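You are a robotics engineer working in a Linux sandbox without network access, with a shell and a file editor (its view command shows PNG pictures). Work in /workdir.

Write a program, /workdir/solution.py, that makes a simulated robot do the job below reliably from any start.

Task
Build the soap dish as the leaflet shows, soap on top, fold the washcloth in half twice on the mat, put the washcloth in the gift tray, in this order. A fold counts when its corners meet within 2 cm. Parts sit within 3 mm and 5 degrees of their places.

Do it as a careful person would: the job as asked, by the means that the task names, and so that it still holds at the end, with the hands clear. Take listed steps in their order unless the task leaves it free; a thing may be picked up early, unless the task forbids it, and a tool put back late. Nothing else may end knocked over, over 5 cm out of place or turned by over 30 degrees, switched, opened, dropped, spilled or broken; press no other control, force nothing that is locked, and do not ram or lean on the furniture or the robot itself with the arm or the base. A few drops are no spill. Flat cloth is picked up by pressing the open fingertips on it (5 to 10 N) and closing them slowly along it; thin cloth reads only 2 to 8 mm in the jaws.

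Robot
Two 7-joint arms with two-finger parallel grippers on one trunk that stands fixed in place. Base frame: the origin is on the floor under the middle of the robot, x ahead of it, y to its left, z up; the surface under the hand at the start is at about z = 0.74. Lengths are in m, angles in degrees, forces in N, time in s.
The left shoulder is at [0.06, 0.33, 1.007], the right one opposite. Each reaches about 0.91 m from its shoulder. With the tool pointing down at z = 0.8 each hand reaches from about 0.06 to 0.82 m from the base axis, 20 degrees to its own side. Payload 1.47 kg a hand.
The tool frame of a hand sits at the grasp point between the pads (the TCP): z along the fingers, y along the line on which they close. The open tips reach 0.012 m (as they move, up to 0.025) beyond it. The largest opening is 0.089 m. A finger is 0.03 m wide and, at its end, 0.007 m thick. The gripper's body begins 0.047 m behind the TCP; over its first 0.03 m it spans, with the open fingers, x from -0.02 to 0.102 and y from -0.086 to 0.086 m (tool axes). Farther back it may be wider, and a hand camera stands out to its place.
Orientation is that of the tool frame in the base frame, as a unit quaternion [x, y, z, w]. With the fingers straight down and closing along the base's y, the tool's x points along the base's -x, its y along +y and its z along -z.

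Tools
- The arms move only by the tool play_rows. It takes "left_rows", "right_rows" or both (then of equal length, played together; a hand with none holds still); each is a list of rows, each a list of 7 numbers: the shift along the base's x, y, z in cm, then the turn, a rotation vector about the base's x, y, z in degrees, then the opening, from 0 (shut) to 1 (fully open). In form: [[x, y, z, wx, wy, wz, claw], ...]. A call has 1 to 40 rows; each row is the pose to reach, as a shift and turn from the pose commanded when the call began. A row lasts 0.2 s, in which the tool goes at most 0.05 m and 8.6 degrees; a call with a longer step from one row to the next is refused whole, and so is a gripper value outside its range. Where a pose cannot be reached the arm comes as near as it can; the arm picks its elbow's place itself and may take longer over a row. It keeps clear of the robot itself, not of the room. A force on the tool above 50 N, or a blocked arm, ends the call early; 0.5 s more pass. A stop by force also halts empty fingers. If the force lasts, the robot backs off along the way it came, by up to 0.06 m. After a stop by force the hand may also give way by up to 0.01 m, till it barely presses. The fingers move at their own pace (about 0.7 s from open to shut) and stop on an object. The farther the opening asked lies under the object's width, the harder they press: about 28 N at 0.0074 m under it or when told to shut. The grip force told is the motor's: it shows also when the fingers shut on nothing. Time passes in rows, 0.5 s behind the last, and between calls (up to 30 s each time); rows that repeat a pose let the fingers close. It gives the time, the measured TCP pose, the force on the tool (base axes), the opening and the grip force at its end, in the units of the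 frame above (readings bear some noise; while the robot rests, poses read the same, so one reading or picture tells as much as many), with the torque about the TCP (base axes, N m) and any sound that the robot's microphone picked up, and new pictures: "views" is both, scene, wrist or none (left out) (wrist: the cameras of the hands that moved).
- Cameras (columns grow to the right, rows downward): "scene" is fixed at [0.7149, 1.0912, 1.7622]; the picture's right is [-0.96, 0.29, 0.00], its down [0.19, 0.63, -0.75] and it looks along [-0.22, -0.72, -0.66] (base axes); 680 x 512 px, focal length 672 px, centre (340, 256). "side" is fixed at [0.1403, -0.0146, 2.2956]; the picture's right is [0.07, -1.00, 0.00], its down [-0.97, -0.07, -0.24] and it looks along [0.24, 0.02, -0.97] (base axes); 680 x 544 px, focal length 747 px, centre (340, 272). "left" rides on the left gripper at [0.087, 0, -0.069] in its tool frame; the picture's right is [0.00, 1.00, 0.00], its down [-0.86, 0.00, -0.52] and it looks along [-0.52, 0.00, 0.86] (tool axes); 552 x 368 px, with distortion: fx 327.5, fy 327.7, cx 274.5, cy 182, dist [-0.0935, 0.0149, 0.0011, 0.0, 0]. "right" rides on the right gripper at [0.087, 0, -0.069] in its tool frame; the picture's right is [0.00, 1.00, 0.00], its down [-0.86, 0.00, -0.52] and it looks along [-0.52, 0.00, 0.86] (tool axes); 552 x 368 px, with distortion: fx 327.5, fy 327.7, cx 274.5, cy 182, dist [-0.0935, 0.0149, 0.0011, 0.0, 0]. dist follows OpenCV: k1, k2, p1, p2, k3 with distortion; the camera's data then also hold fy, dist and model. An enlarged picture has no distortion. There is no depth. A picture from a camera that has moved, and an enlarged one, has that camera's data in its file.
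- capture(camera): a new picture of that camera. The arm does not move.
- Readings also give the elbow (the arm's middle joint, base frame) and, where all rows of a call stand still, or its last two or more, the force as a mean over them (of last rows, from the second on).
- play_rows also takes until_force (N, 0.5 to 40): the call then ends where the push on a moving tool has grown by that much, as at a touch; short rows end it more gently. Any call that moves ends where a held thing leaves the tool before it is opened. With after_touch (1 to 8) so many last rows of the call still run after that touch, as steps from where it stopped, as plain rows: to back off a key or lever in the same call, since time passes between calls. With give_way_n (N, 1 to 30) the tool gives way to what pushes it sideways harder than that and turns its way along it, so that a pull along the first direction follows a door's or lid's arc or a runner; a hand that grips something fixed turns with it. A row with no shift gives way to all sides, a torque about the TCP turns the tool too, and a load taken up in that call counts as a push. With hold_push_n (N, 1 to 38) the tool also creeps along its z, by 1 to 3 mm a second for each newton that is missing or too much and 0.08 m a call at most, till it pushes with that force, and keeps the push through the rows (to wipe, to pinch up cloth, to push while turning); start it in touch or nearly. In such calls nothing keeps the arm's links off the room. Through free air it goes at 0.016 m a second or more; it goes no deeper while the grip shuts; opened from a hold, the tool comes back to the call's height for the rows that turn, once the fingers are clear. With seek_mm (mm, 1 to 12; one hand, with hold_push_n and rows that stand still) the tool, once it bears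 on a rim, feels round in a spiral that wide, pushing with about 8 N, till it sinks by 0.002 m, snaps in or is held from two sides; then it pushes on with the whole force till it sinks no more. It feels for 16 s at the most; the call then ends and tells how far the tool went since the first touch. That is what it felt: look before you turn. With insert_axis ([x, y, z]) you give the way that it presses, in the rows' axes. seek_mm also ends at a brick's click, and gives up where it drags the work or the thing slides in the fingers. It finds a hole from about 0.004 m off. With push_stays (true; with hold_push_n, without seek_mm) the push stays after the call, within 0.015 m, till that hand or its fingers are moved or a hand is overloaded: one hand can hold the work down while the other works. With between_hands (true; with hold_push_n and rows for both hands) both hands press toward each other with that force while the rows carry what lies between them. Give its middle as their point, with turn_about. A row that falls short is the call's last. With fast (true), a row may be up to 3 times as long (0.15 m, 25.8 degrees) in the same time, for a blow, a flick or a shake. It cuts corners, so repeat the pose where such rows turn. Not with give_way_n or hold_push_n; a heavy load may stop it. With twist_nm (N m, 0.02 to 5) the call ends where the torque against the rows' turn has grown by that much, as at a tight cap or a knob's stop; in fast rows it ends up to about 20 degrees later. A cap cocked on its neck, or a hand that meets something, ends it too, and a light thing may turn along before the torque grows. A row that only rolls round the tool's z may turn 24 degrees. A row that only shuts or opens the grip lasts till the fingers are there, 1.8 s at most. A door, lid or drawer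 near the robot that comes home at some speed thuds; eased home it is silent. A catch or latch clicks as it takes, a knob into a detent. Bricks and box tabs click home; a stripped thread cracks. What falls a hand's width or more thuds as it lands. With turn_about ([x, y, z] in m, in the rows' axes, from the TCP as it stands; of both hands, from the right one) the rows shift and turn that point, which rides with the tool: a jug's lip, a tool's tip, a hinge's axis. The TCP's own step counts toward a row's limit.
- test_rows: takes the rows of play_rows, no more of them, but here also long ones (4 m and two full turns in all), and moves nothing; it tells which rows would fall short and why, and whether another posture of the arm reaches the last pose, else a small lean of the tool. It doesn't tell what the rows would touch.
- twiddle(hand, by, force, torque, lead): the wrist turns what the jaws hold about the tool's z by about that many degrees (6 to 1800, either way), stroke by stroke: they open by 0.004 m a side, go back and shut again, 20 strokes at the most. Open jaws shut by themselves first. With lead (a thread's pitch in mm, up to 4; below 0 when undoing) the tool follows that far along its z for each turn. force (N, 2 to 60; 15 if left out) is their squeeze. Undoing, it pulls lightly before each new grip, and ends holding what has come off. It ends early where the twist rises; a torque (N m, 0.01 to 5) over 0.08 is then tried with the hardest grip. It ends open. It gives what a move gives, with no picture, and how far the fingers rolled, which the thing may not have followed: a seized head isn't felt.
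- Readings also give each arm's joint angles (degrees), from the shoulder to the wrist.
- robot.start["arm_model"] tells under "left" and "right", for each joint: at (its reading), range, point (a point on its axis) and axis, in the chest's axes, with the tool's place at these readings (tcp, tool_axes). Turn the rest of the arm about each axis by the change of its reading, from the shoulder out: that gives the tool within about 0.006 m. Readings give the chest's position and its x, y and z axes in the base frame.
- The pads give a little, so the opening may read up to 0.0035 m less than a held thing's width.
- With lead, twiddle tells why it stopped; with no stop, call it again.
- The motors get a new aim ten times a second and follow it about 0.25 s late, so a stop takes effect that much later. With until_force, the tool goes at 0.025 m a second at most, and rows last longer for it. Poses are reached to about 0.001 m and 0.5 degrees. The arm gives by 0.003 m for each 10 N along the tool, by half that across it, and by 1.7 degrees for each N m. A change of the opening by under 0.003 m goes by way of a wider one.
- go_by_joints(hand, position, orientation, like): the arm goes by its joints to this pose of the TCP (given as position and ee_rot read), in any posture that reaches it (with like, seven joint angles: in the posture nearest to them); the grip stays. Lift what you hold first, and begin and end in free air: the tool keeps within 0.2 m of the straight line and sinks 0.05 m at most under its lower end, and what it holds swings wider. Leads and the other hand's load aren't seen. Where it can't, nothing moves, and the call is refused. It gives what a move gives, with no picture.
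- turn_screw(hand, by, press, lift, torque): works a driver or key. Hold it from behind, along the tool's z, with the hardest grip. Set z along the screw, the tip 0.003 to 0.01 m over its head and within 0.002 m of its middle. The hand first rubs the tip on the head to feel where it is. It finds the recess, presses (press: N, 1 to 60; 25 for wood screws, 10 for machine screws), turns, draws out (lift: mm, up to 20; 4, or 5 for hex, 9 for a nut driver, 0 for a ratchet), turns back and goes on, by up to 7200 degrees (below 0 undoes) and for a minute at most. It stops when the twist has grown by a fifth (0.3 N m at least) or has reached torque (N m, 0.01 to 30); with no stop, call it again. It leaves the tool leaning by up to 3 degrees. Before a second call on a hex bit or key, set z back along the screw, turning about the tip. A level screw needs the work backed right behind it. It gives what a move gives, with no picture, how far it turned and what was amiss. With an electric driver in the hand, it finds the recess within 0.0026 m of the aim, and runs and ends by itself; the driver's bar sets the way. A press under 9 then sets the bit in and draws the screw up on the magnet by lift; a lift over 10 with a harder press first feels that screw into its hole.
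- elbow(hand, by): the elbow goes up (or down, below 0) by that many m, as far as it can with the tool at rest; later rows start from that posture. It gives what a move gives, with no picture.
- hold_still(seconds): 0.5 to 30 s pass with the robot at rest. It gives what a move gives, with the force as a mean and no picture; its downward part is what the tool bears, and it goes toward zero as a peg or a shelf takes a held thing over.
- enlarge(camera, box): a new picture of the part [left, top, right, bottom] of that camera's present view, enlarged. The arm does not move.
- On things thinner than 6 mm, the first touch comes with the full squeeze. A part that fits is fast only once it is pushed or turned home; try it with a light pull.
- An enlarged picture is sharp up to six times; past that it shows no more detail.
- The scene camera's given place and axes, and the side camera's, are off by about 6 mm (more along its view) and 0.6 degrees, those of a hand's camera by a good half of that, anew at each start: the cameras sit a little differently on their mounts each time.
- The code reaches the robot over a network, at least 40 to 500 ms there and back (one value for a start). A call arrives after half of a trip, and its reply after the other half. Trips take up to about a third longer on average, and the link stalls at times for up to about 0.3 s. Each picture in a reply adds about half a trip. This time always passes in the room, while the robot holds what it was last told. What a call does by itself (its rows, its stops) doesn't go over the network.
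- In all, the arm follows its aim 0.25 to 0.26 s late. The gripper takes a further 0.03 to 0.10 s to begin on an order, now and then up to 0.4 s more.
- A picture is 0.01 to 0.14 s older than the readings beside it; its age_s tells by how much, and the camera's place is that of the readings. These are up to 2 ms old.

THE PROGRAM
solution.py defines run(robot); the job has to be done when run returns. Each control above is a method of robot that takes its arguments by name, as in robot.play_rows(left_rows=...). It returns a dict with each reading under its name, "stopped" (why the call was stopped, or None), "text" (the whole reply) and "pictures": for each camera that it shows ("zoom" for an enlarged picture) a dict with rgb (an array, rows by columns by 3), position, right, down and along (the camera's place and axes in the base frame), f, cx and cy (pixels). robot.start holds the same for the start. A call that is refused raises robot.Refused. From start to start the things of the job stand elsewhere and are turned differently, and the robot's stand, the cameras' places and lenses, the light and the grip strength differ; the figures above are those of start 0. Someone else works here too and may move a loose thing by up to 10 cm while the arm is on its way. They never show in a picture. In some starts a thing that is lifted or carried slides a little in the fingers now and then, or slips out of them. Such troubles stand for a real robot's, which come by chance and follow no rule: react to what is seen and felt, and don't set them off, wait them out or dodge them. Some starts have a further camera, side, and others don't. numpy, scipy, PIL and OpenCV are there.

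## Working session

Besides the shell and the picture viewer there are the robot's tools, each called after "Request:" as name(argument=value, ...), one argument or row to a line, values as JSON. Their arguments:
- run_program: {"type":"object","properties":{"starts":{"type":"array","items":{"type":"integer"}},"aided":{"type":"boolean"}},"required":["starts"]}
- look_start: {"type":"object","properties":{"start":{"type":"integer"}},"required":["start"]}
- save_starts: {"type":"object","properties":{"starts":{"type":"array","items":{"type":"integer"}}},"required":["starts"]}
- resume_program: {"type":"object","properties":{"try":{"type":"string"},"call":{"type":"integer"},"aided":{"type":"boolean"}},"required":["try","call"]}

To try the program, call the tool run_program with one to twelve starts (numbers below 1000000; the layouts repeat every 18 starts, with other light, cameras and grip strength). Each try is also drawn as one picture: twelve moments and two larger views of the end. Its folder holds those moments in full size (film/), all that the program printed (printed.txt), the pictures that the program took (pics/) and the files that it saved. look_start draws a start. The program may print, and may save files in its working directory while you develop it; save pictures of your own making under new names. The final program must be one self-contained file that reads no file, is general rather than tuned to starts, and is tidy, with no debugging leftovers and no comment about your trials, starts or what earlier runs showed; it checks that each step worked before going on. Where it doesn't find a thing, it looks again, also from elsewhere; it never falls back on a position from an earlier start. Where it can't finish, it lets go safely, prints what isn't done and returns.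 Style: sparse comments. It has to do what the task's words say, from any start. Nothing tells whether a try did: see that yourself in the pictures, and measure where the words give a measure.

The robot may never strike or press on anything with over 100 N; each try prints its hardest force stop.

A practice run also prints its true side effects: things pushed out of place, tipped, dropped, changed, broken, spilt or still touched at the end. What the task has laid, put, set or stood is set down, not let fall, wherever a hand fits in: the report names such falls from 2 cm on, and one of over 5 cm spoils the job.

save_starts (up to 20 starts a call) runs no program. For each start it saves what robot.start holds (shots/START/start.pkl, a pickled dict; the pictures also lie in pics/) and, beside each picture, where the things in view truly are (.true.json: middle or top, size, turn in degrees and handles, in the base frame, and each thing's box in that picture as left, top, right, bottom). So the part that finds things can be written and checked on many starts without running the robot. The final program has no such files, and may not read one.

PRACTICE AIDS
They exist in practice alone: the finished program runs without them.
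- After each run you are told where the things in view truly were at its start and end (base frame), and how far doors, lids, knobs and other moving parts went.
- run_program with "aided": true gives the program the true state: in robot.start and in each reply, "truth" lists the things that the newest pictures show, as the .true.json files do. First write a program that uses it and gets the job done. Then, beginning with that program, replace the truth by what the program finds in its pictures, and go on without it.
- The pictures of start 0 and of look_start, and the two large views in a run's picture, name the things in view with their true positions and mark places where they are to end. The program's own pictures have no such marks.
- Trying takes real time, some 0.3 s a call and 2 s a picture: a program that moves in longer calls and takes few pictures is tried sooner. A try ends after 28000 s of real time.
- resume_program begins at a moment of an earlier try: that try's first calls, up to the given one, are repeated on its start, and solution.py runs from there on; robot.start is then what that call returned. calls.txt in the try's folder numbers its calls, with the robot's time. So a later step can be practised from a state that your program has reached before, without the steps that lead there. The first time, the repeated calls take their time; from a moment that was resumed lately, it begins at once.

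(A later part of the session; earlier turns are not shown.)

```bash
cd /workdir && wc -l src/*.py && cat src/60_cloth.py
```

```text
    53 src/00_head.py
   186 src/10_motion.py
   121 src/20_camera.py
   153 src/25_fitting.py
   170 src/30_finding.py
    87 src/35_outline.py
   157 src/40_workplace.py
   511 src/50_dish.py
   229 src/55_cloth_grips.py
   113 src/58_unfold.py
   256 src/60_cloth.py
    44 src/70_run.py
  2080 total
# ---------------------------------------------------------------- folding the washcloth

MAX_CLOTH_STEPS = 30
PUSH_DENT = 0.018
CANT = 20
# For no, one and two folds: the outline's height, the camera's, and the bounds of the sides along and across the first fold's way.
SHAPES = ((0.745, 0.5, (0.276, 0.315), (0.276, 0.315)),
          (0.749, 0.42, (0.136, 0.162), (0.28, 0.318)),
          (0.756, 0.32, (0.122, 0.17), (0.128, 0.178)))


class ClothFolder(ClothSpreader):
    def __init__(self, robot):
        super().__init__(robot)
        self.folds = 0
        self.fold_yaw = 0
        self.fold_side = 1

    def corners_of(self, outline):
        """Near left, near right, far right and far left, as seen toward the first fold, if the cloth has its due shape."""
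        box = outline.box()
        turn = wrap(box.yaw - self.fold_yaw, 90)
        size = box.size if abs(wrap(box.yaw - self.fold_yaw - turn, 180)) < 45 else box.size[::-1]
        box = replace(box, yaw=self.fold_yaw + turn)
        corners = [outline.nearest(box.point(*xy), 0.04) for xy in np.roll(rectangle(size), -1, 0)]
        if not all(corners):
            return None
        sides = [dist(corners[i - 1].p, corners[i].p) for i in range(4)]
        note("sides", self.folds, np.round(sides, 3), outline.area / np.prod(size))  # DEV
        if not all(low < side < high for side, (low, high) in zip(sides, SHAPES[self.folds][2:] * 2)) or outline.area < 0.8 * np.prod(size):
            return None
        self.fold_yaw = box.yaw
        return corners

    def flip(self, corner, goal, side):
        """How to take the two layers near that corner, carry them over to the goal and leave them there."""
        way, length = unit((goal - corner)[:2]), dist(goal, corner)
        start = corner[:2] - side * (0.04, 0.033, 0.046)[self.misses % 3] * perp(way)
        yaw, end = bearing(way) + 90 * side, length - 0.019

        def pose(u, height, width=0.0):
            return tip_pose(start + way * u, 0.754 + height, yaw, way * np.interp(u, [0.03, 0.08, 0.2], [0, 10, -35]), width)

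        arc = [pose(u, min(0.8 * math.sqrt(u * (length - u)), 0.9 * (end - u) + 0.012)) for u in np.linspace(0.03, end, 14)]
        away = [pose(end + u, up, width) for u, up, width in ((0.01, 0.014, 0.012), (0.02, 0.015, 0.016), (0.045, 0.024, 0.016), (0.05, 0.07, 0.016))]
        return self.scoop_at(start, -way, yaw, 0.023, 0.007, draw=0.01), arc, away

    def flipping_hand(self, corner, goal, side):
        scoop, arc, away = self.flip(corner, goal, side)
        poses = scoop.extremes + arc[1::2] + away[2:]
        return min((hand for hand in HANDS if self.able(hand, poses)), key=lambda hand: max(stretch(hand, p) for p in poses), default=None)

    def clamp_at(self, corner, yaw, side):
        """The right hand's grip on all four layers beside that corner, askew where the arm would fold up too far."""
        edge = corner[:2] - side * (0.025, 0.021, 0.03)[self.misses % 3] * perp(heading(yaw))
        for skew in range(0, 21 if side > 0 else 1, 5):
            out = heading(yaw + 180 - skew)
            along, across = self.mat.local(self.mat.p[:2] - out)
            cant = Rotation.from_rotvec(at(heading(yaw), 0) * side * (CANT - 0.8 * skew), degrees=True)
            clamp = Clamp(edge, out, (TABLE_EDGE - self.mat.local(edge)[0] - 0.015 * abs(across)) / along, cant)
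            if clamp.stretch > 0.2:
                break
        return clamp

    def push_plan(self, back, corner, side):
        """The hand and the poses to push the folded cloth from the back until its open corner juts out over the table."""
        length = 0.0
        for _ in range(5):
            turn = np.clip(self.mat.yaw + 4 * side - back.yaw, -6, 6) * min(length / 0.1, 1)
            track = [Spot(back.p - at(t * length * heading(back.yaw + t * turn / 2), 0), back.yaw + t * turn) for t in np.linspace(0, 1, 5)]
            clamp = self.clamp_at(track[-1].point(*back.local(corner)), track[-1].yaw, side)
            length = max(length + 0.9 * (0.023 - clamp.room), 0)
        swept = np.array([spot.point(*xy) for spot in track for xy in rectangle((CLOTH / 2, CLOTH / 2), (-CLOTH / 4, 0))])
        if clamp.stretch < 0.175 or self.tray.outside(swept, TRAY).min() < 0.005 or not -9 < side * (track[-1].yaw - self.mat.yaw) < 20:
            return None
        stations = [(back.point(0.026), back.yaw)] + [(spot.point(-PUSH_DENT), spot.yaw + side * min(i * 2.5, 5)) for i, spot in enumerate(track)]
        for turn, hand in itertools.product((180, 0), sorted(HANDS, key=lambda hand: dist(back.p, SHOULDER[hand]))):
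            poses = [Pose(at(xy, MAT_Z + tip_length(0.08)), yaw + turn, width=0.08) for xy, yaw in stations]
            if self.able(hand, poses) and min(stretch(hand, pose) for pose in poses) > 0.2:
                return hand, poses, track[-1].point(-CLOTH / 4)
        return None

    def folding_place(self):
        """Where the once folded cloth is to lie, its x pointing to the fold, and to which side it is then folded."""
        cells = np.array(list(itertools.product(np.linspace(-1, 1, 7) * CLOTH / 4, np.linspace(-1, 1, 14) * CLOTH / 2, [0])))
        ways = []
        for yaw, x, y in itertools.product(range(-20, 21, 10), np.arange(-0.13, 0.09, 0.01), np.arange(-0.02, 0.35, 0.01)):
            place = Spot(self.mat.point(x, y), yaw)
            points = place.p + cells @ place.frame[1].T
            swept = np.r_[points, points - at(0.05 * heading(yaw), 0)]
            if self.tray.outside(swept, TRAY).min() > 0.015 and on_table(self.mat, points, 0.01).all():
                off = ramp(self.mat.outside(points, MAT), -0.025, 0.012)
                ways += [(off.mean() + 2 * off[side * cells[:, 1] > 0].mean() + abs(yaw) / 300 + 0.2 * math.hypot(x + 0.06, y)
                          - 0.01 * side, place, side) for side in (1, -1)]
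        for cost, place, side in sorted(ways, key=lambda way: way[0]):
            hands = self.abreast(place, CLOTH / 4, 0.75, CLOTH / 2 - 0.02)
            start, goal = (place.point(0.006 - CLOTH / 4, end * (CLOTH / 2 + 0.004)) for end in (-side, side))
            if (all(pose and not any(pose.lean) for pose in hands.values()) and self.flipping_hand(start, goal, side)
                    and self.push_plan(Spot(place.point(CLOTH / 4, side * CLOTH / 4), place.yaw), goal, side)):
                note("place", place, side, cost)  # DEV
                return place, side
        raise Failed("there is no room to fold the washcloth")

    def first_fold(self, square):
        """Lifts the cloth by the middles of its side edges and lays the two hanging halves down together."""
        place, self.fold_side = self.folding_place()
        ends = {"left": (square[0], square[3]), "right": (square[1], square[2])}

        def poses():
            found = {}
            for hand, (near, far) in ends.items():
                along = unit(far.p - near.p)[:2]
                middle = (near.p + far.p)[:2] / 2 - SIDE[hand] * 0.02 * perp(along) - 0.002 * along
                found[hand] = self.pinch_pose(hand, middle, bearing(along) - 90 * SIDE[hand])
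            if not all(found.values()):
                raise OutOfPlace("the washcloth's edges are out of reach")
            return found

        reply = self.travel({hand: pose.raised(0.16) for hand, pose in poses().items()}, views="wrist")
        for hand in HANDS:
            view = self.view(hand, reply)
            ends[hand] = [self.corner_near(view, corner) for corner in ends[hand]]
        self.pinch(poses())
        self.folds, self.fold_yaw, self.cloth_at = 1, place.yaw, place.p
        half, end = dist(*(self.pose(hand).p for hand in HANDS)) / 2, CLOTH / 4 - 0.005
        self.draw_both({hand: self.aim[hand].level(0.916) for hand in HANDS}, *[self.abreast(place, end - 0.2, 0.891, half)] * 3, step=0.02)
        self.draw_both(*(self.abreast(place, end - back, z, half) for back, z in ((0.12, 0.849), (0.01, 0.755), (0, 0.75))), step=0.015)
        self.grip({hand: 0.03 for hand in HANDS})
        self.move_all({hand: [self.aim[hand].raised(0.06)] for hand in HANDS})

    def second_fold(self, corners):
        """Turns one end over onto the other; a short drag on the layer below takes up the inner layer's slack."""
        side = self.fold_side
        goal, corner = corners[:2][::side]
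        middle = np.mean([c.p for c in corners], 0)[:2] + unit(goal.p - corner.p)[:2] * CLOTH / 4
        hand = self.flipping_hand(corner.p, goal.p, side)
        if not hand or self.mat.outside(middle, MAT) > max(self.mat.outside(self.folding_place()[0].point(0, side * CLOTH / 4), MAT), -0.08) + 0.03:
            raise OutOfPlace("the washcloth lies badly for the second fold")
        corner = self.corner_near(self.look_from(hand, self.flip(corner.p, goal.p, side)[0].lookout), corner)
        scoop, arc, away = self.flip(corner.p, goal.p, side)
        self.take_edges({hand: scoop}, 0.012)
        if not 0.0035 < self.opening(hand) < 0.0072:
            raise Failed("the fingers did not take both layers flat")
        self.folds, self.cloth_at = 2, middle
        self.draw({hand: arc[:9]}, step=0.025)
        self.draw({hand: arc[9:]}, step=0.02)
        dev_probe(self, hand, "arc")  # DEV
        self.lower(hand, self.aim[hand].raised(-0.02), 3, 0.003)
        dev_probe(self, hand, "down")  # DEV
        pressed = self.aim[hand]
        self.move(hand, pressed, pressed, pressed.shifted(at(-0.01 * scoop.out, 0)), step=0.002, hold_push_n=4, insert_axis=[0, 0, -1])
        dev_probe(self, hand, "dragged")  # DEV
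        self.move(hand, *away, step=0.012)

    def push_to_edge(self, corners):
        """Gives a finger room to get under all four layers."""
        side = self.fold_side
        behind, beside = corners[:1:-1][::side]
        plan = self.push_plan(Spot(0.54 * behind.p + 0.46 * beside.p, self.fold_yaw), corners[side < 0].p, side)
        if not plan:
            raise OutOfPlace("the folded washcloth cannot be got to the table's edge")
        hand, poses, self.cloth_at = plan
        self.travel({hand: poses[0].raised(0.05)})
        self.move(hand, poses[0].raised(0.025), step=0.02)
        self.lower(hand, poses[0].raised(-0.008), 4, 0.003)
        rise = self.aim[hand].p[2] - poses[0].p[2] + 0.001
        note("push", hand, poses[0], poses[-1], rise)  # DEV
        if rise > 0.007:
            raise Failed("something lies behind the washcloth")
        end = poses[-1].raised(rise)
        self.move(hand, *[pose.raised(rise) for pose in poses], end, step=0.008)
        back = unit(poses[-2].p - poses[-1].p + 0.001 * at(heading(self.fold_yaw), 0))
        self.move(hand, end.shifted(0.02 * back + 0.002 * UP), end.shifted(0.035 * back + 0.06 * UP), step=0.02)

    def laying(self, clamp):
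        """The way into the big compartment, along one of its diagonals; gives the poses and where the held edge then faces."""
        ways = []
        for out in (heading(self.tray.yaw + 90 * k) for k in range(4)):
            aside, yaw = -self.fold_side * perp(out), bearing(clamp.out) + 90 + bearing(-out) - self.fold_yaw
            end, along = self.tray.point(BIG_BAY)[:2] + 0.038 * out + 0.056 * aside, unit(out + 0.85 * aside)
            path = [within_reach("right", tip_pose(end + along * u, z, yaw, -out * lean))
                    for u, z, lean in ((-0.2, 0.99, 10), (-0.19, 0.935, 10), (-0.14, 0.875, 10), (-0.02, 0.778, 0), (0, 0.762, 0))]
            if all(pose and self.feasible("right", pose) and stretch("right", pose) > 0.22 for pose in path):
                turn = abs(wrist_turn("right", path[0]) - wrist_turn("right", clamp.approach[0]))
                ways.append((turn / 30 + sum(np.linalg.norm(pose.lean) for pose in path) / 5, path, out))
        if not ways:
            raise Failed("the gift tray is out of reach")
        return min(ways, key=lambda way: way[0])[1:]

    def lay_in_tray(self, corners):
        hand, corner = "right", corners[self.fold_side < 0]
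        clamp = self.clamp_at(corner.p, self.fold_yaw, self.fold_side)
        note("clamp", clamp and (clamp.edge, bearing(clamp.out), clamp.room), self.fold_yaw)  # DEV
        if clamp.room < 0.012:
            return self.push_to_edge(corners)
        if clamp.stretch < 0.16:
            raise OutOfPlace("the folded washcloth lies too near the shoulder")
        self.locate_dish()
        yaw = bearing(clamp.out) + 90
        self.corner_near(self.look_from(hand, Pose(at(clamp.edge + 0.02 * heading(yaw), 0.89), yaw, width=0.085)), corner)
        path, out = self.laying(clamp)
        above, beside, below, under = clamp.approach
        self.travel({hand: above})
        self.move(hand, beside, below, below, step=0.015)
        self.settle(hand, below, 0.001, 2)
        self.lower(hand, under, 6, 0.005)
        self.move(hand, *clamp.bite, step=0.006)
        dev_probe(self, hand, "shut")  # DEV
        if not 0.0084 < self.opening(hand) < 0.0135:
            self.move(hand, *clamp.bite[-3::-1], under, below, beside, step=0.012)
            raise Failed("the fingers did not take all four layers flat")
        hold, inward = clamp.edge - 0.03 * clamp.out, unit(self.cloth_at[:2] - corner.p[:2])
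        self.draw({hand: [tip_pose(hold + inward * u, z, yaw, -lean * clamp.out)
                          for u, z, lean in ((0.01, 0.8, 40), (0.04, 0.86, 25), (0.07, 0.95, 10), (0.07, 0.99, 10))]}, step=0.025)
        self.fold_yaw, self.cloth_at = bearing(-out), self.tray.point(BIG_BAY)
        self.draw({hand: path[:1] * 3}, step=0.03)
        self.draw({hand: path[1:]}, step=0.015)
        away = heading(path[-1].yaw - 90)
        self.move(hand, *[path[-1].shifted(at(away * u, up), width=width) for u, up, width
                          in ((0.006, 0, 0.02), (0.014, 0.004, 0.03), (0.03, 0.018, 0.03), (0.04, 0.07, 0.03))], step=0.012)

    def cloth_step(self):
        """Does the next thing that the cloth needs; tells whether it is finished."""
        outline = self.look_at_cloth(*SHAPES[self.folds][:2])
        corners = self.corners_of(outline)
        dev_state(self, corners)  # DEV
        in_tray = corners and all(Spot(self.tray.point(BIG_BAY), self.tray.yaw).outside(c.p, (0.2, 0.2)) < 0.006 for c in corners)
        try:
            if not corners:
                raise OutOfPlace("the washcloth does not have its due shape")
            if self.folds == 0:
                self.first_fold(corners)
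            elif self.folds == 1:
                self.second_fold(corners)
            elif not in_tray:
                self.lay_in_tray(corners)
            else:
                return True
        except OutOfPlace as why:
            note("REOPEN", self.folds, why)  # DEV
            self.folds = self.fold_yaw = 0
            self.open_further(outline)
        return False

    def fold_cloth(self):
        for _ in range(MAX_CLOTH_STEPS):
            try:
                if self.misses:
                    self.free_hands()
                if self.cloth_step():
                    return
                self.misses = 0
            except Failed as trouble:
                note("TROUBLE", trouble)  # DEV
                self.misses += 1
        raise Failed("the washcloth does not come out right")
```

```bash
cd /workdir && cat exp/r7.py && cat src/55_cloth_grips.py
```

```text
V={}
def pull(self, corners):
    side=self.fold_side
    k1,k4=corners[:2][::side]; k2,k3=corners[:1:-1][::side]
    e=heading(self.fold_yaw); out=-side*perp(e); d=V.get('d',.03)
    edge=k4.p[:2]+unit(k3.p-k4.p)[:2]*V.get('inset',.03)
    centre=np.mean([c.p for c in corners],0)[:2]; hold=edge-d*out
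    lead=unit(edge-V.get('eff',.02)*out-centre)
    room=self.clamp_at(k1.p,self.fold_yaw,side).room
    length=(V.get('room',.021)-room)/-(lead@heading(self.mat.yaw)); shift=at(lead*length,0)
    ways=[]
    for hand,cam in itertools.product(HANDS,(90,-90)):
        scoop=self.scoop_at(edge,out,bearing(out)+cam,d,V.get('rise',.0135),push=V.get('push',.008),last_slope=V.get('last',-10))
        poses=scoop.extremes+[scoop.roll[-1].shifted(shift)]
        if self.able(hand,poses) and min(stretch(hand,p) for p in poses)>.2: ways.append((max(stretch(hand,p) for p in poses),len(ways),hand,scoop))
    _,_,hand,scoop=min(ways)
    note('pull',hand,edge,bearing(lead),length,scoop.yaw)
    self.travel({hand:scoop.skim[0].raised(.08)})
    self.take_edges({hand:scoop},.025)
    dev_probe(self,hand,'hitched')
    a=self.pose(hand).raised(V.get('up',.006))
    self.draw({hand:[a,a.shifted(shift),a.shifted(shift)]},step=.012)
    dev_probe(self,hand,'pulled')
    a=self.aim[hand]
    self.move(hand,*[a.shifted(at(out*u,up),width=w) for u,up,w in ((0.004,0,0.02),(0.012,0.004,0.035),(0.025,0.02,0.04),(0.03,0.07,0.04))],step=0.012)
    self.cloth_at=centre+shift[:2]
ClothFolder.push_to_edge=pull
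def run(robot):
    j=ClothFolder(robot); JOB[0]=j; V.update(variant()); load_state(j,'/workdir/runs/'+V['st']+'.pkl'); note('DISH DONE')
    for t in robot.start.get('truth',[]): TRUTH[t['name']]=t
    j.order=np.argsort(layers()[:,2])
    def stop(o): raise Failed('reopen')
    j.open_further=stop; globals().update(MAX_CLOTH_STEPS=V.get('steps',3))
    guarded(lambda: (j.fold_cloth(),note('ALL DONE')))
# ---------------------------------------------------------------- taking hold of the washcloth

CLOTH = 0.298
PINCH_WIDTH = 0.04
HANG_Z = 1.06


def tip_pose(xy, z, yaw, lean=(0, 0), width=None):
    """The pose that puts the shut fingertips there."""
    pose = Pose(at(xy, z), yaw, tuple(lean), width)
    return pose.shifted(-0.025 * pose.axes[:, 2])


def astride(inner, out, span, slope, yaw, pitch):
    """The pose with one fingertip at inner and the other span farther out, slope degrees higher."""
    y = at(out * math.cos(math.radians(slope)), math.sin(math.radians(slope)))
    x = at(-heading(yaw), 0)
    z = np.cross(x, y) * -np.sign(np.cross(x, y)[2])
    rot = Rotation.from_matrix(np.array([x, np.cross(z, x), z]).T) * Rotation.from_euler("y", -pitch, degrees=True)
    tips = inner + y * span / 2 + UP * 0.011 * abs(math.sin(math.radians(pitch)))
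    return replace(Pose.of(tips - rot.apply(UP) * tip_length(span), rot), width=span)


@dataclass
class Scoop:
    """One finger holds the cloth down at some depth from its edge; the other comes along the ground and turns the edge up.

    Rise is the cloth's pressed thickness. With draw, the inner finger first takes the top layer back by so much.
    """
    edge: np.ndarray
    out: np.ndarray
    yaw: float
    depth: float
    rise: float
    push: float = 0.005
    last_slope: float = 15
    draw: float = 0.0
    pitch: float = 0.0

    def _pose(self, span, slope, undrawn=0.0):
        return astride(self.edge + at(self.out * (undrawn - self.depth), self.rise), self.out, span, slope, self.yaw, self.pitch)

    def _grounded(self, span):
        return -math.degrees(math.asin(self.rise / (span + 0.007)))

    @property
    def skim(self):
        wide = self.depth + 0.01
        drawing = [self._pose(wide, -3, undrawn) for undrawn in np.linspace(self.draw, 0, 6 if self.draw else 0)]
        return drawing + [self._pose(span, self._grounded(span)) for span in np.linspace(wide, self.depth - self.push, 6)]

    @property
    def roll(self):
        span = self.depth - self.push
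        return [self._pose(span * max(1 - t, 0), np.interp(t, [0, 0.77], [self._grounded(span), self.last_slope]))
                for t in np.arange(1, 9) / 7]

    @property
    def extremes(self):
        return [self.skim[0], self.skim[-1], self.roll[-1]]

    @property
    def lookout(self):
        return tip_pose(self.edge[:2] + 0.02 * heading(self.yaw), 0.85, self.yaw, heading(self.yaw) * self.pitch, 0.06)


@dataclass
class Clamp:
    """One finger goes under an edge that juts out over the table by room; the other comes down on top.

    The jaws are canted along the edge, since upper layers creep toward the crease as they are squeezed.
    """
    edge: np.ndarray
    out: np.ndarray
    room: float
    cant: Rotation

    def _pose(self, off_table, z, span=0.085):
        lower = at(self.edge + self.out * (off_table - self.room), TABLE_Z + z)
        level = astride(lower - unit(at(self.out, -1)) * span, self.out, span, -45, bearing(self.out) + 90, 0)
        return replace(Pose.of(lower + self.cant.apply(level.p - lower), self.cant * level.rot), width=span)

    @property
    def approach(self):
        return [self._pose(0.05, 0.06), self._pose(0.05, -0.005), self._pose(0.035, -0.03), self._pose(0.004, -0.028)]

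    @property
    def stretch(self):
        return min(stretch("right", pose) for pose in self.approach)

    @property
    def bite(self):
        lifting = [self._pose(0.003, -0.005, 0.08), self._pose(-0.002, 0.01, 0.07)]
        return lifting + [self._pose(-0.01, 0.021, span) for span in (*np.linspace(0.06, 0, 10), 0)]


class ClothHandler(DishBuilder):
    def __init__(self, robot):
        super().__init__(robot)
        self.cloth_at = None

    def look_at_cloth(self, z, height):
        places = [self.mat.point(0, y) for y in (0.3, 0, -0.3, 0.5)]
        target = places.pop(0) if self.cloth_at is None else self.cloth_at
        outline = None
        for _ in range(7):
            hand = "left" if target[1] > -0.15 else "right"
            outline = Outline.find(self.look(hand, target, height), target, 0.4, z, self.mat)
            if outline and outline.whole:
                break
            if outline:
                target, height = outline.centre, min(height + 0.05, 0.56)
            elif places:
                target, height = places.pop(0), 0.5
        if not outline:
            raise Failed("the washcloth is nowhere to be seen")
        self.cloth_at = outline.centre
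        note("cloth", round(outline.area / CLOTH ** 2, 3), outline.box(), outline.box().size, outline.corners, cloth_truth())  # DEV
        return outline

    def corner_near(self, view, corner):
        outline = Outline.find(view, corner.p, 0.09, corner.p[2], self.mat)
        found = outline and outline.nearest(corner.p, 0.025)
        note("corner", corner, found)  # DEV
        if not found:
            raise Failed("the washcloth is not where it was")
        return found

    def has_cloth(self, hand):
        return self.width[hand] < 0.001 < self.opening(hand)

    def draw(self, paths, **options):
        """Moves hands that hold the cloth."""
        reply = self.move_all(paths, **options)
        if not all(map(self.has_cloth, paths)):
            raise Failed("the washcloth slipped out of the fingers")
        if not all(self.arrived(hand, path[-1], 0.025) for hand, path in paths.items()):
            note("draw", reply["stopped"], [(self.pose(h), p[-1], self.last[h + "_joint angles"]) for h, p in paths.items()])  # DEV
            raise Failed("an arm was held up with the washcloth")
        return reply

    def clears_tray(self, pose):
        wide = 0.06 + 0.3 * pose.width
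        body = [(x, y, -0.047) for x, y in itertools.product((-0.02, 0.02), np.linspace(-wide, wide, 7))] + [(0.06, 0, -0.047), (0.1, 0, -0.047)]
        tips = [(x, y * (pose.width / 2 + 0.008), 0.022) for x, y in itertools.product((-0.015, 0.015), (-1, 1))]
        points = pose.p + np.array(body + tips) @ pose.axes.T
        top = np.where(self.dish.outside(points, SOAP) < 0.02, 0.803, np.where(self.tray.outside(points, TRAY) < 0.008, 0.777, 0))
        return (points[:, 2] > top).all()

    def able(self, hand, poses):
        return all(self.feasible(hand, pose) and self.clears_tray(pose) for pose in poses)

    def scoop_at(self, edge, out, yaw, depth, rise, **more):
        """Where the mat's edge would trip the outer finger, that one floats."""
        step = self.mat.outside(edge[:2], MAT) < -0.002 < self.mat.outside(edge[:2] + 0.018 * out, MAT)
        return Scoop(at(edge, self.floor_under(edge[:2])), out, yaw, depth, rise - 0.0015 * step, **more)

    def take_edges(self, scoops, above=0.02):
        tops = {hand: scoop.skim[0].raised(above) for hand, scoop in scoops.items()}
        self.move_all({hand: [top.raised(0.025), top, top] for hand, top in tops.items()}, step=0.025)
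        for hand, top in tops.items():
            self.settle(hand, top, 0.0007, 2)
            self.lower(hand, self.aim[hand].raised(-above - 0.01), 5)
            note("edge touch", (self.aim[hand].p - scoops[hand].skim[0].p) * 1000, self.force(hand))  # DEV
        for parts in ({hand: s.skim for hand, s in scoops.items()}, {hand: s.skim[-1:] + s.roll for hand, s in scoops.items()}):
            self.move_all({hand: [pose.raised(self.aim[hand].p[2] - part[0].p[2]) for pose in part[1:]] for hand, part in parts.items()},
                          turn=8, hold_push_n=6.5)
            note("scoop", [(self.opening(h), self.force(h)) for h in scoops])  # DEV
        if any(self.opening(hand) > 0.012 for hand in scoops):
            self.grip({hand: 0 for hand in scoops})
        if not all(map(self.has_cloth, scoops)):
            raise Failed("the fingers missed the washcloth's edge")

    def pinch_pose(self, hand, point, yaw):
        for turn, pitch in sorted(itertools.product((0, -15, 15, -30, 30), PITCHES), key=lambda q: abs(q[0]) + abs(q[1])):
            pose = grip_pose(Spot(at(point, self.floor_under(point[:2]) + 0.003), 0), yaw + turn, pitch, 0, PINCH_WIDTH)
            if self.feasible(hand, pose) and self.feasible(hand, pose.level(CRUISE)):
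                return pose
        return None

    def pinch(self, poses):
        """Presses both fingertips on the cloth and shuts them along it, which takes the top layer alone."""
        self.move_all({hand: [pose.raised(0.05), pose.raised(0.025)] for hand, pose in poses.items()}, step=0.03)
        for hand, pose in poses.items():
            self.lower(hand, pose.raised(-0.012), 5)
        self.move_all({hand: [replace(self.aim[hand], width=w) for w in np.linspace(PINCH_WIDTH, 0, 6)[1:]] for hand in poses}, hold_push_n=7)
        note("pinched", [(self.pose(h), self.opening(h)) for h in poses])  # DEV
        if not all(map(self.has_cloth, poses)):
            raise Failed("the fingers did not pinch up the washcloth")

    def corner_grip(self, hand, corner, side, pinched):
        """How to take that corner with the camera to that side: a pinch, which leaves the layers below, or a scoop."""
        if pinched:
            return self.pinch_pose(hand, corner.point(-0.032), corner.yaw + 90 * side)
        for turn, pitch in sorted(itertools.product((0, -20, 20), PITCHES), key=lambda q: abs(q[0]) + abs(q[1])):
            scoop = self.scoop_at(corner.p, heading(corner.yaw + turn), corner.yaw + turn + 90 * side, 0.023, 0.004, last_slope=8, pitch=pitch)
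            if self.able(hand, scoop.extremes + [scoop.lookout]) and self.mat.local(corner.p)[0] > TABLE_EDGE + 0.03:
                return scoop
        return None

    def take_corners(self, corners, sides, pinched):
        grips = {hand: self.corner_grip(hand, corner, sides[hand], pinched) for hand, corner in corners.items()}
        reply = self.travel({hand: grip.raised(0.1) if pinched else grip.lookout for hand, grip in grips.items()}, views="wrist")
        for hand, corner in corners.items():
            grips[hand] = self.corner_grip(hand, self.corner_near(self.view(hand, reply), corner), sides[hand], pinched) or grips[hand]
        if pinched:
            self.pinch(grips)
        else:
            self.take_edges(grips)

    def leave_corners(self, outs):
        """Lets the corners down and opens the fingers outward over them."""
        for hand in outs:
            self.lower(hand, self.aim[hand].raised(-0.02), 4)
        stages = [(w / 2, 0.001 - w / 25, w) for w in (0.015, 0.03, 0.045)] + [(0.024, 0.06, 0.045)]
        self.move_all({hand: [within_reach(hand, self.aim[hand].shifted(at(out * u, up), width=w)) for u, up, w in stages]
                       for hand, out in outs.items()}, step=0.02)

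    def abreast(self, place, along, z, half, turn=90):
        """Both hands' poses with the fingertips half to each side of the place's x axis, the cameras outside."""
        poses = {}
        for hand in HANDS:
            xy = place.point(along, SIDE[hand] * half)
            yaw = azimuth(hand, xy) + np.clip(place.yaw + 180 + SIDE[hand] * turn - azimuth(hand, xy), 24, 336)
            poses[hand] = within_reach(hand, tip_pose(xy, z, yaw))
        return poses

    def draw_both(self, *stations, **options):
        return self.draw({hand: [station[hand] for station in stations] for hand in HANDS}, **options)
```

```bash
cd /workdir && cat src/00_head.py src/10_motion.py src/40_workplace.py
```

```text
"""Builds the slatted soap dish, folds the washcloth twice on the mat and lays it in the gift tray."""
import itertools
import math
from dataclasses import dataclass, replace

import cv2
import numpy as np
from scipy import ndimage, optimize
from scipy.spatial.transform import Rotation

HANDS = ("left", "right")
SIDE = {"left": 1, "right": -1}
SHOULDER = {"left": np.array([0.06, 0.33, 1.007]), "right": np.array([0.06, -0.33, 1.007])}
MAX_OPEN = 0.089
TOOL_DOWN = Rotation.from_quat([0, 1, 0, 0])
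UP = np.array([0.0, 0.0, 1.0])


class Failed(Exception):
    pass


class OutOfPlace(Failed):
    """The cloth has to be spread out anew."""


def unit(v):
    v = np.asarray(v, float)
    return v / (np.linalg.norm(v) + 1e-12)


def dist(a, b):
    return float(np.linalg.norm(np.asarray(a)[:2] - np.asarray(b)[:2]))


def heading(deg):
    return np.array([math.cos(math.radians(deg)), math.sin(math.radians(deg))])


def bearing(v):
    return math.degrees(math.atan2(v[1], v[0]))


def wrap(deg, period=360):
    return (deg + period / 2) % period - period / 2


def perp(v):
    return np.array([-v[1], v[0]])


def at(xy, z):
    return np.array([xy[0], xy[1], z], float)
# ---------------------------------------------------------------- motion

def tip_length(width):
    """How far the fingertips reach beyond the TCP at this opening."""
    return math.sqrt(0.055 ** 2 - (width / 2 - 0.0082) ** 2) - 0.030


@dataclass
class Pose:
    """A TCP pose. At yaw 0 the camera is on the robot's side; lean tips the fingers that way, in degrees."""
    p: np.ndarray
    yaw: float
    lean: tuple = (0.0, 0.0)
    width: float = None

    @property
    def rot(self):
        swing = Rotation.from_rotvec([self.lean[1], -self.lean[0], 0], degrees=True)
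        return swing * Rotation.from_euler("z", self.yaw, degrees=True) * TOOL_DOWN

    @property
    def axes(self):
        return self.rot.as_matrix()

    def shifted(self, d, **changes):
        return replace(self, p=self.p + np.asarray(d, float), **changes)

    def raised(self, dz, **changes):
        return self.shifted(UP * dz, **changes)

    def level(self, z, **changes):
        return replace(self, p=at(self.p, z), **changes)

    @staticmethod
    def of(p, rot):
        z = rot.apply(UP)
        lean = unit(z[:2]) * math.degrees(math.acos(np.clip(-z[2], -1, 1)))
        swing = Rotation.from_rotvec([lean[1], -lean[0], 0], degrees=True)
        return Pose(np.array(p, float), bearing(-(swing.inv() * rot).apply([1, 0, 0])), tuple(lean))


def azimuth(hand, p):
    return bearing(np.asarray(p)[:2] - SHOULDER[hand][:2])


def wrist_turn(hand, pose):
    """0 to 360; the last joint's stops lie near both ends."""
    return (pose.yaw - azimuth(hand, pose.p)) % 360


def stretch(hand, pose):
    """Distance from shoulder to wrist; the arm is straight at 0.649."""
    z = pose.axes[:, 2]
    flange = pose.p - 0.247 * z - SHOULDER[hand]
    return float(np.linalg.norm(flange - 0.076 * unit(flange - z * (flange @ z))))


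def within_reach(hand, pose, toward=None, most=40):
    """The pose leaned outward (or along toward) just enough to be reached, with its fingertips in place."""
    out = unit(pose.p[:2] - SHOULDER[hand][:2])
    if toward is not None:
        out = unit(toward) * np.sign(np.dot(toward, out))
    tip = pose.p + 0.025 * pose.axes[:, 2]
    for angle in range(0, most + 1, 2):
        leaned = replace(pose, lean=tuple(np.add(pose.lean, out * angle)))
        leaned.p = tip - 0.025 * leaned.axes[:, 2]
        if stretch(hand, leaned) < 0.634:
            return leaned
    return None


class Arms:
    def __init__(self, robot):
        self.robot = robot
        self.last = robot.start
        self.width = {h: min(self.opening(h), MAX_OPEN) for h in HANDS}
        self.aim = {h: self.pose(h) for h in HANDS}

    def call(self, name, **args):
        try:
            reply = getattr(self.robot, name)(**args)
        except self.robot.Refused as why:
            raise Failed(f"the robot refused a move: {why}") from why
        if "left_position" in reply:
            self.last = reply
        return reply

    def pose(self, hand):
        pose = Pose.of(self.last[hand + "_position"], Rotation.from_quat(self.last[hand + "_ee_rot"]))
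        return replace(pose, width=self.width[hand])

    def opening(self, hand):
        return self.last[hand + "_grip_width"]

    def force(self, hand):
        return np.array(self.last.get(hand + "_mean force", self.last[hand + "_force"]))

    def _unwound(self, hand, poses):
        """The present aim and the given poses, with yaws that do not turn over the last joint's stops."""
        now = replace(self.aim[hand], width=self.width[hand])
        turn = 180 + SIDE[hand] * self.last[hand + "_joint angles"][6]
        offset = wrap(turn - wrist_turn(hand, now))
        path = [replace(now, yaw=turn - offset + azimuth(hand, now.p))]
        for pose in poses:
            step = wrap(pose.yaw - path[-1].yaw)
            turn = path[-1].yaw + step - azimuth(hand, pose.p) + offset
            if abs(step) > 25 and not 8 < turn < 352:
                step -= 360 * np.sign(turn - 180)
            path.append(replace(pose, yaw=path[-1].yaw + step,
                                width=path[-1].width if pose.width is None else pose.width))
        return path

    def _steps(self, paths, step, turn):
        """Cuts the paths into rows; hands that move together pass their waypoints together."""
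        paths = {h: self._unwound(h, poses) for h, poses in paths.items()}
        out = {h: [] for h in paths}
        for i in range(1, len(next(iter(paths.values())))):
            n = 1
            for path in paths.values():
                a, b = path[i - 1], path[i]
                angle = abs(b.yaw - a.yaw) + dist(a.lean, b.lean)
                n = max(n, math.ceil(np.linalg.norm(b.p - a.p) / step), math.ceil(angle / turn))
            for h, path in paths.items():
                a, b = path[i - 1], path[i]
                for t in np.arange(1, n + 1) / n:
                    out[h].append(Pose(a.p + t * (b.p - a.p), a.yaw + t * (b.yaw - a.yaw),
                                       tuple(np.add(a.lean, t * np.subtract(b.lean, a.lean))),
                                       a.width + t * (b.width - a.width)))
        return out

    def _rows(self, hand, poses):
        now = self.aim[hand]
        back = now.rot.inv()
        return [[*map(float, (q.p - now.p) * 100), *map(float, (q.rot * back).as_rotvec(degrees=True)),
                 float(np.clip(q.width / MAX_OPEN, 0, 1))] for q in poses]

    def play(self, steps, **options):
        count = len(next(iter(steps.values())))
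        for part in np.array_split(np.arange(count), math.ceil(count / 40)):
            rows = {h + "_rows": self._rows(h, [poses[i] for i in part]) for h, poses in steps.items()}
            reply = self.call("play_rows", **rows, **options)
            for h, poses in steps.items():
                self.aim[h] = poses[part[-1]]
                self.width[h] = self.aim[h].width
                if reply["stopped"] or "hold_push_n" in options or not self.arrived(h):
                    self.aim[h] = self.pose(h)
            if reply["stopped"]:
                break
        return reply

    def arrived(self, hand, goal=None, within=0.009):
        now, goal = self.pose(hand), goal or self.aim[hand]
        return np.linalg.norm(now.p - goal.p) < within and (now.rot * goal.rot.inv()).magnitude() < 6 * within

    def raise_elbow(self, hand):
        """Brings the elbow back up where it has swung to one side, sooner if that is outward."""
        pose = self.pose(hand)
        line = unit(pose.p - 0.247 * pose.axes[:, 2] - SHOULDER[hand])
        elbow, up = (unit(v - line * (v @ line)) for v in (self.last[hand + "_elbow"] - SHOULDER[hand], UP))
        outward = -SIDE[hand] * math.degrees(math.atan2(np.cross(up, elbow) @ line, elbow @ up))
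        if not -25 < outward < 14:
            self.call("elbow", hand=hand, by=0.15)
            note("elbow", hand, outward, self.last[hand + "_joint angles"])  # DEV

    def move(self, hand, *poses, **options):
        return self.move_all({hand: poses}, **options)

    def move_all(self, paths, step=0.04, turn=7.5, **options):
        if not all(map(all, paths.values())):
            raise Failed("a place is out of reach")
        return self.play(self._steps(paths, step, turn), **options)

    def grip(self, widths, rows=1, **options):
        return self.move_all({h: [replace(self.aim[h], width=w)] * rows for h, w in widths.items()}, **options)

    def settle(self, hand, goal, within=0.0004, tries=4):
        """Takes out the arm's play by small steps."""
        for _ in range(tries):
            now = self.pose(hand)
            if np.linalg.norm((goal.p - now.p) * [1, 1, 0.4]) < within and (goal.rot * now.rot.inv()).magnitude() < within * 15:
                break
            self.close_in(hand, goal)

    def close_in(self, hand, goal, **options):
        now, aim = self.pose(hand), self.aim[hand]
        return self.move(hand, Pose.of(aim.p + 0.85 * (goal.p - now.p), goal.rot * now.rot.inv() * aim.rot), **options)
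# ---------------------------------------------------------------- getting about and looking

CRUISE = 0.86
GRIPPER = np.array([[0.115, 0.03, -0.05], [0.115, -0.03, -0.05], [-0.02, 0.09, -0.047], [-0.02, -0.09, -0.047], [0, 0, 0.025]])


def other(hand):
    return HANDS[hand == "left"]


class Workplace(Arms):
    def __init__(self, robot):
        super().__init__(robot)
        self.mount = {h: np.zeros(6) for h in HANDS}
        self.cast = {}
        self.mat = self.tray = None

    def view(self, hand, reply=None):
        picture = (reply or self.call("capture", camera=hand))["pictures"][hand]
        if hand not in self.cast:
            self.cast[hand] = cast_of(picture["rgb"])
        return View(picture, self.mount[hand], self.cast[hand], self.opening(hand))

    def has_room(self, pose):
        """Whether the hand keeps clear of the leaflet behind the mat and the shelf by the table's right corner."""
        x, y, z = (pose.p + GRIPPER @ pose.axes.T - self.mat.p).T
        leaflet = (x > 0.185 + 0.5 * z) & (np.abs(y) < 0.35) & (z < 0.29)
        return not (leaflet | (x < -0.24) & (y < -0.54)).any()

    def feasible(self, hand, pose):
        return (stretch(hand, pose) < 0.636 and 22 < wrist_turn(hand, pose) < 338
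                and SIDE[hand] * pose.p[1] > -0.3 and self.has_room(pose))

    def parking(self, hand):
        aside = 0.54 if hand == "left" else 0.42 - self.mat.p[1]
        return Pose(np.array([0.38, SIDE[hand] * aside, 1.0]), 180 + SIDE[hand] * 10, width=MAX_OPEN)

    def travel(self, goals, **options):
        """Takes empty hands over everything on the table to these poses; an idle hand makes room."""
        for hand in HANDS:
            if hand not in goals and not self.arrived(hand, self.parking(hand), 0.03):
                self.travel_all({hand: self.parking(hand)})
        return self.travel_all(goals, **options)

    def travel_all(self, goals, **options):
        for attempt in range(3):
            paths = {}
            for hand, goal in goals.items():
                self.raise_elbow(hand)
                now = self.aim[hand]
                floor = CRUISE if dist(now.p, goal.p) > 0.03 or abs(wrap(now.yaw - goal.yaw)) > 20 else 0
                paths[hand] = [now.level(max(now.p[2], floor), width=None), goal.level(max(goal.p[2], floor)), goal, goal]
            reply = self.move_all(paths, step=0.07, turn=20, fast=True, **options)
            short = [hand for hand, goal in goals.items() if not self.arrived(hand, goal, 0.03 if goal.p[2] > 0.9 else 0.009)]
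            if not short:
                return reply
            note("short", short, reply["stopped"], [(self.pose(h), goals[h], self.last[h + "_joint angles"]) for h in short])  # DEV
            if reply["stopped"] and "left the tool" not in reply["stopped"]:
                self.move_all({hand: path[:1] for hand, path in paths.items()})
                break
            if attempt:
                for hand in short:
                    self.change_posture(hand, goals[hand])
        raise Failed(f"the {short[0]} arm does not get to {np.round(goals[short[0]].p, 2)}")

    def change_posture(self, hand, goal):
        self.move(hand, self.aim[hand].level(max(self.aim[hand].p[2], 0.93)))
        goal = goal.level(max(goal.p[2], 0.93))
        try:
            self.call("go_by_joints", hand=hand, position=goal.p.tolist(), orientation=goal.rot.as_quat().tolist(),
                      like=[0, 10, 0, 110, 0, 55, SIDE[hand] * (wrist_turn(hand, goal) - 180)])
        except Failed:
            return
        self.aim[hand] = self.pose(hand)

    def look_from(self, hand, pose):
        return self.view(hand, self.travel({hand: pose}, views="wrist"))

    def look(self, hand, target, height, aside=(0, 0)):
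        """Near the shoulder the hand is turned so that the arm need not fold up, which swings the elbow out."""
        for lift, turn in itertools.product(np.arange(0, 0.3, 0.04), range(0, 121, 30)):
            pose = viewing_pose(hand, at(target, TABLE_Z), height + lift, 180 + SIDE[hand] * turn, aside)
            if self.has_room(pose) and stretch(hand, pose) > 0.27:
                break
        return self.look_from(hand, replace(pose, width=MAX_OPEN))

    def locate_mat(self):
        views = {h: [] for h in HANDS}
        for x, y, height in ((0.62, 0.22, 0.52), (0.7, 0.3, 0.56), (0.52, 0.3, 0.56)):
            poses = {h: viewing_pose(h, np.array([x, SIDE[h] * (y + 0.04), TABLE_Z]), height) for h in HANDS}
            reply = self.travel({h: replace(pose, width=MAX_OPEN) for h, pose in poses.items()}, views="wrist")
            for hand in HANDS:
                views[hand].append(self.view(hand, reply))
            self.mat = find_mat(views["left"] + views["right"])
            if self.mat:
                return views
        raise Failed("the mat is nowhere to be seen")

    def locate_tray(self, views=()):
        """Finds the tray roughly, then from above its middle."""
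        guess = find_tray(views, self.mat) if views else self.tray
        for offset in ((0, -0.3), (0.05, -0.1), (-0.05, -0.38), (0.1, -0.35), (0, 0.1)):
            for _ in range(2):
                target = guess.p if guess else self.mat.point(*offset)
                guess = find_tray([self.look("right", target, 0.42)], self.mat)
                note("tray", guess)  # DEV
                if not guess:
                    break
                if guess.score > 0.5 and dist(guess.p, target) < 0.07:
                    self.tray = guess
                    return
            guess = None
        raise Failed("the gift tray is nowhere to be seen")

    def round_views(self, hand, spot, z):
        """Pictures with the tool over the spot, a quarter turn apart."""
        poses = [within_reach(hand, Pose(at(spot.p, z), spot.yaw + 90 * k, width=MAX_OPEN)) for k in range(4)]
        poses = sorted((p for p in poses if p and self.feasible(hand, p)), key=lambda p: wrist_turn(hand, p))
        return [self.look_from(hand, pose) for pose in poses]

    def calibrate(self, hand, views, shape, guess, height, span):
        """Finds how the camera sits on its mount, from views of one known shape."""
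        singles = [fit_spot([v], shape, search_edges(v, shape, guess, span, np.arange(-6, 7, 1.5), np.linspace(-1, 1, 5) * height),
                            height / 2 + 1e-5)[0] for v in views]
        note("singles", singles)  # DEV
        good = [(v, s) for v, s in zip(views, singles) if s.score > 0.45]
        if len(good) < 2:
            return None
        views, singles = zip(*good)
        spot, mount = fit_spot(views, shape, replace(singles[0], p=at(singles[0].p, guess.p[2])), height / 8 + 1e-5,
                               with_mount=True, firsts=[s.frame for s in singles], reaches=(1.5, 1.5, 1.5))
        note("calibrated", hand, spot, np.round(mount * 1000, 1))  # DEV
        if spot.score < 0.4:
            return None
        self.mount[hand] = mount
        return spot

    def calibrate_left(self, views):
        for along, across in ((-0.175, 0.175), (0.1, 0.175)):
            views = views + self.round_views("left", Spot(self.mat.point(along, across), self.mat.yaw), 0.88)
            mat = self.calibrate("left", views, MAT_RIM, self.mat, 0, 0.018)
            if mat:
                self.mat = mat
                return
        raise Failed("the left camera does not make out the mat's edges")

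    def lower(self, hand, goal, force=6, step=0.004):
        """Goes there slowly; tells whether it touched something on the way."""
        for _ in range(4):
            start, rest = self.pose(hand).p, self.force(hand)
            reply = self.move(hand, goal, step=step, until_force=force)
            if not reply["stopped"]:
                return False
            if ("force" not in reply["stopped"] or np.linalg.norm(self.force(hand) - rest) > 0.45 * force
                    or np.linalg.norm(self.pose(hand).p - start) < 0.0007):
                break
        return True
```

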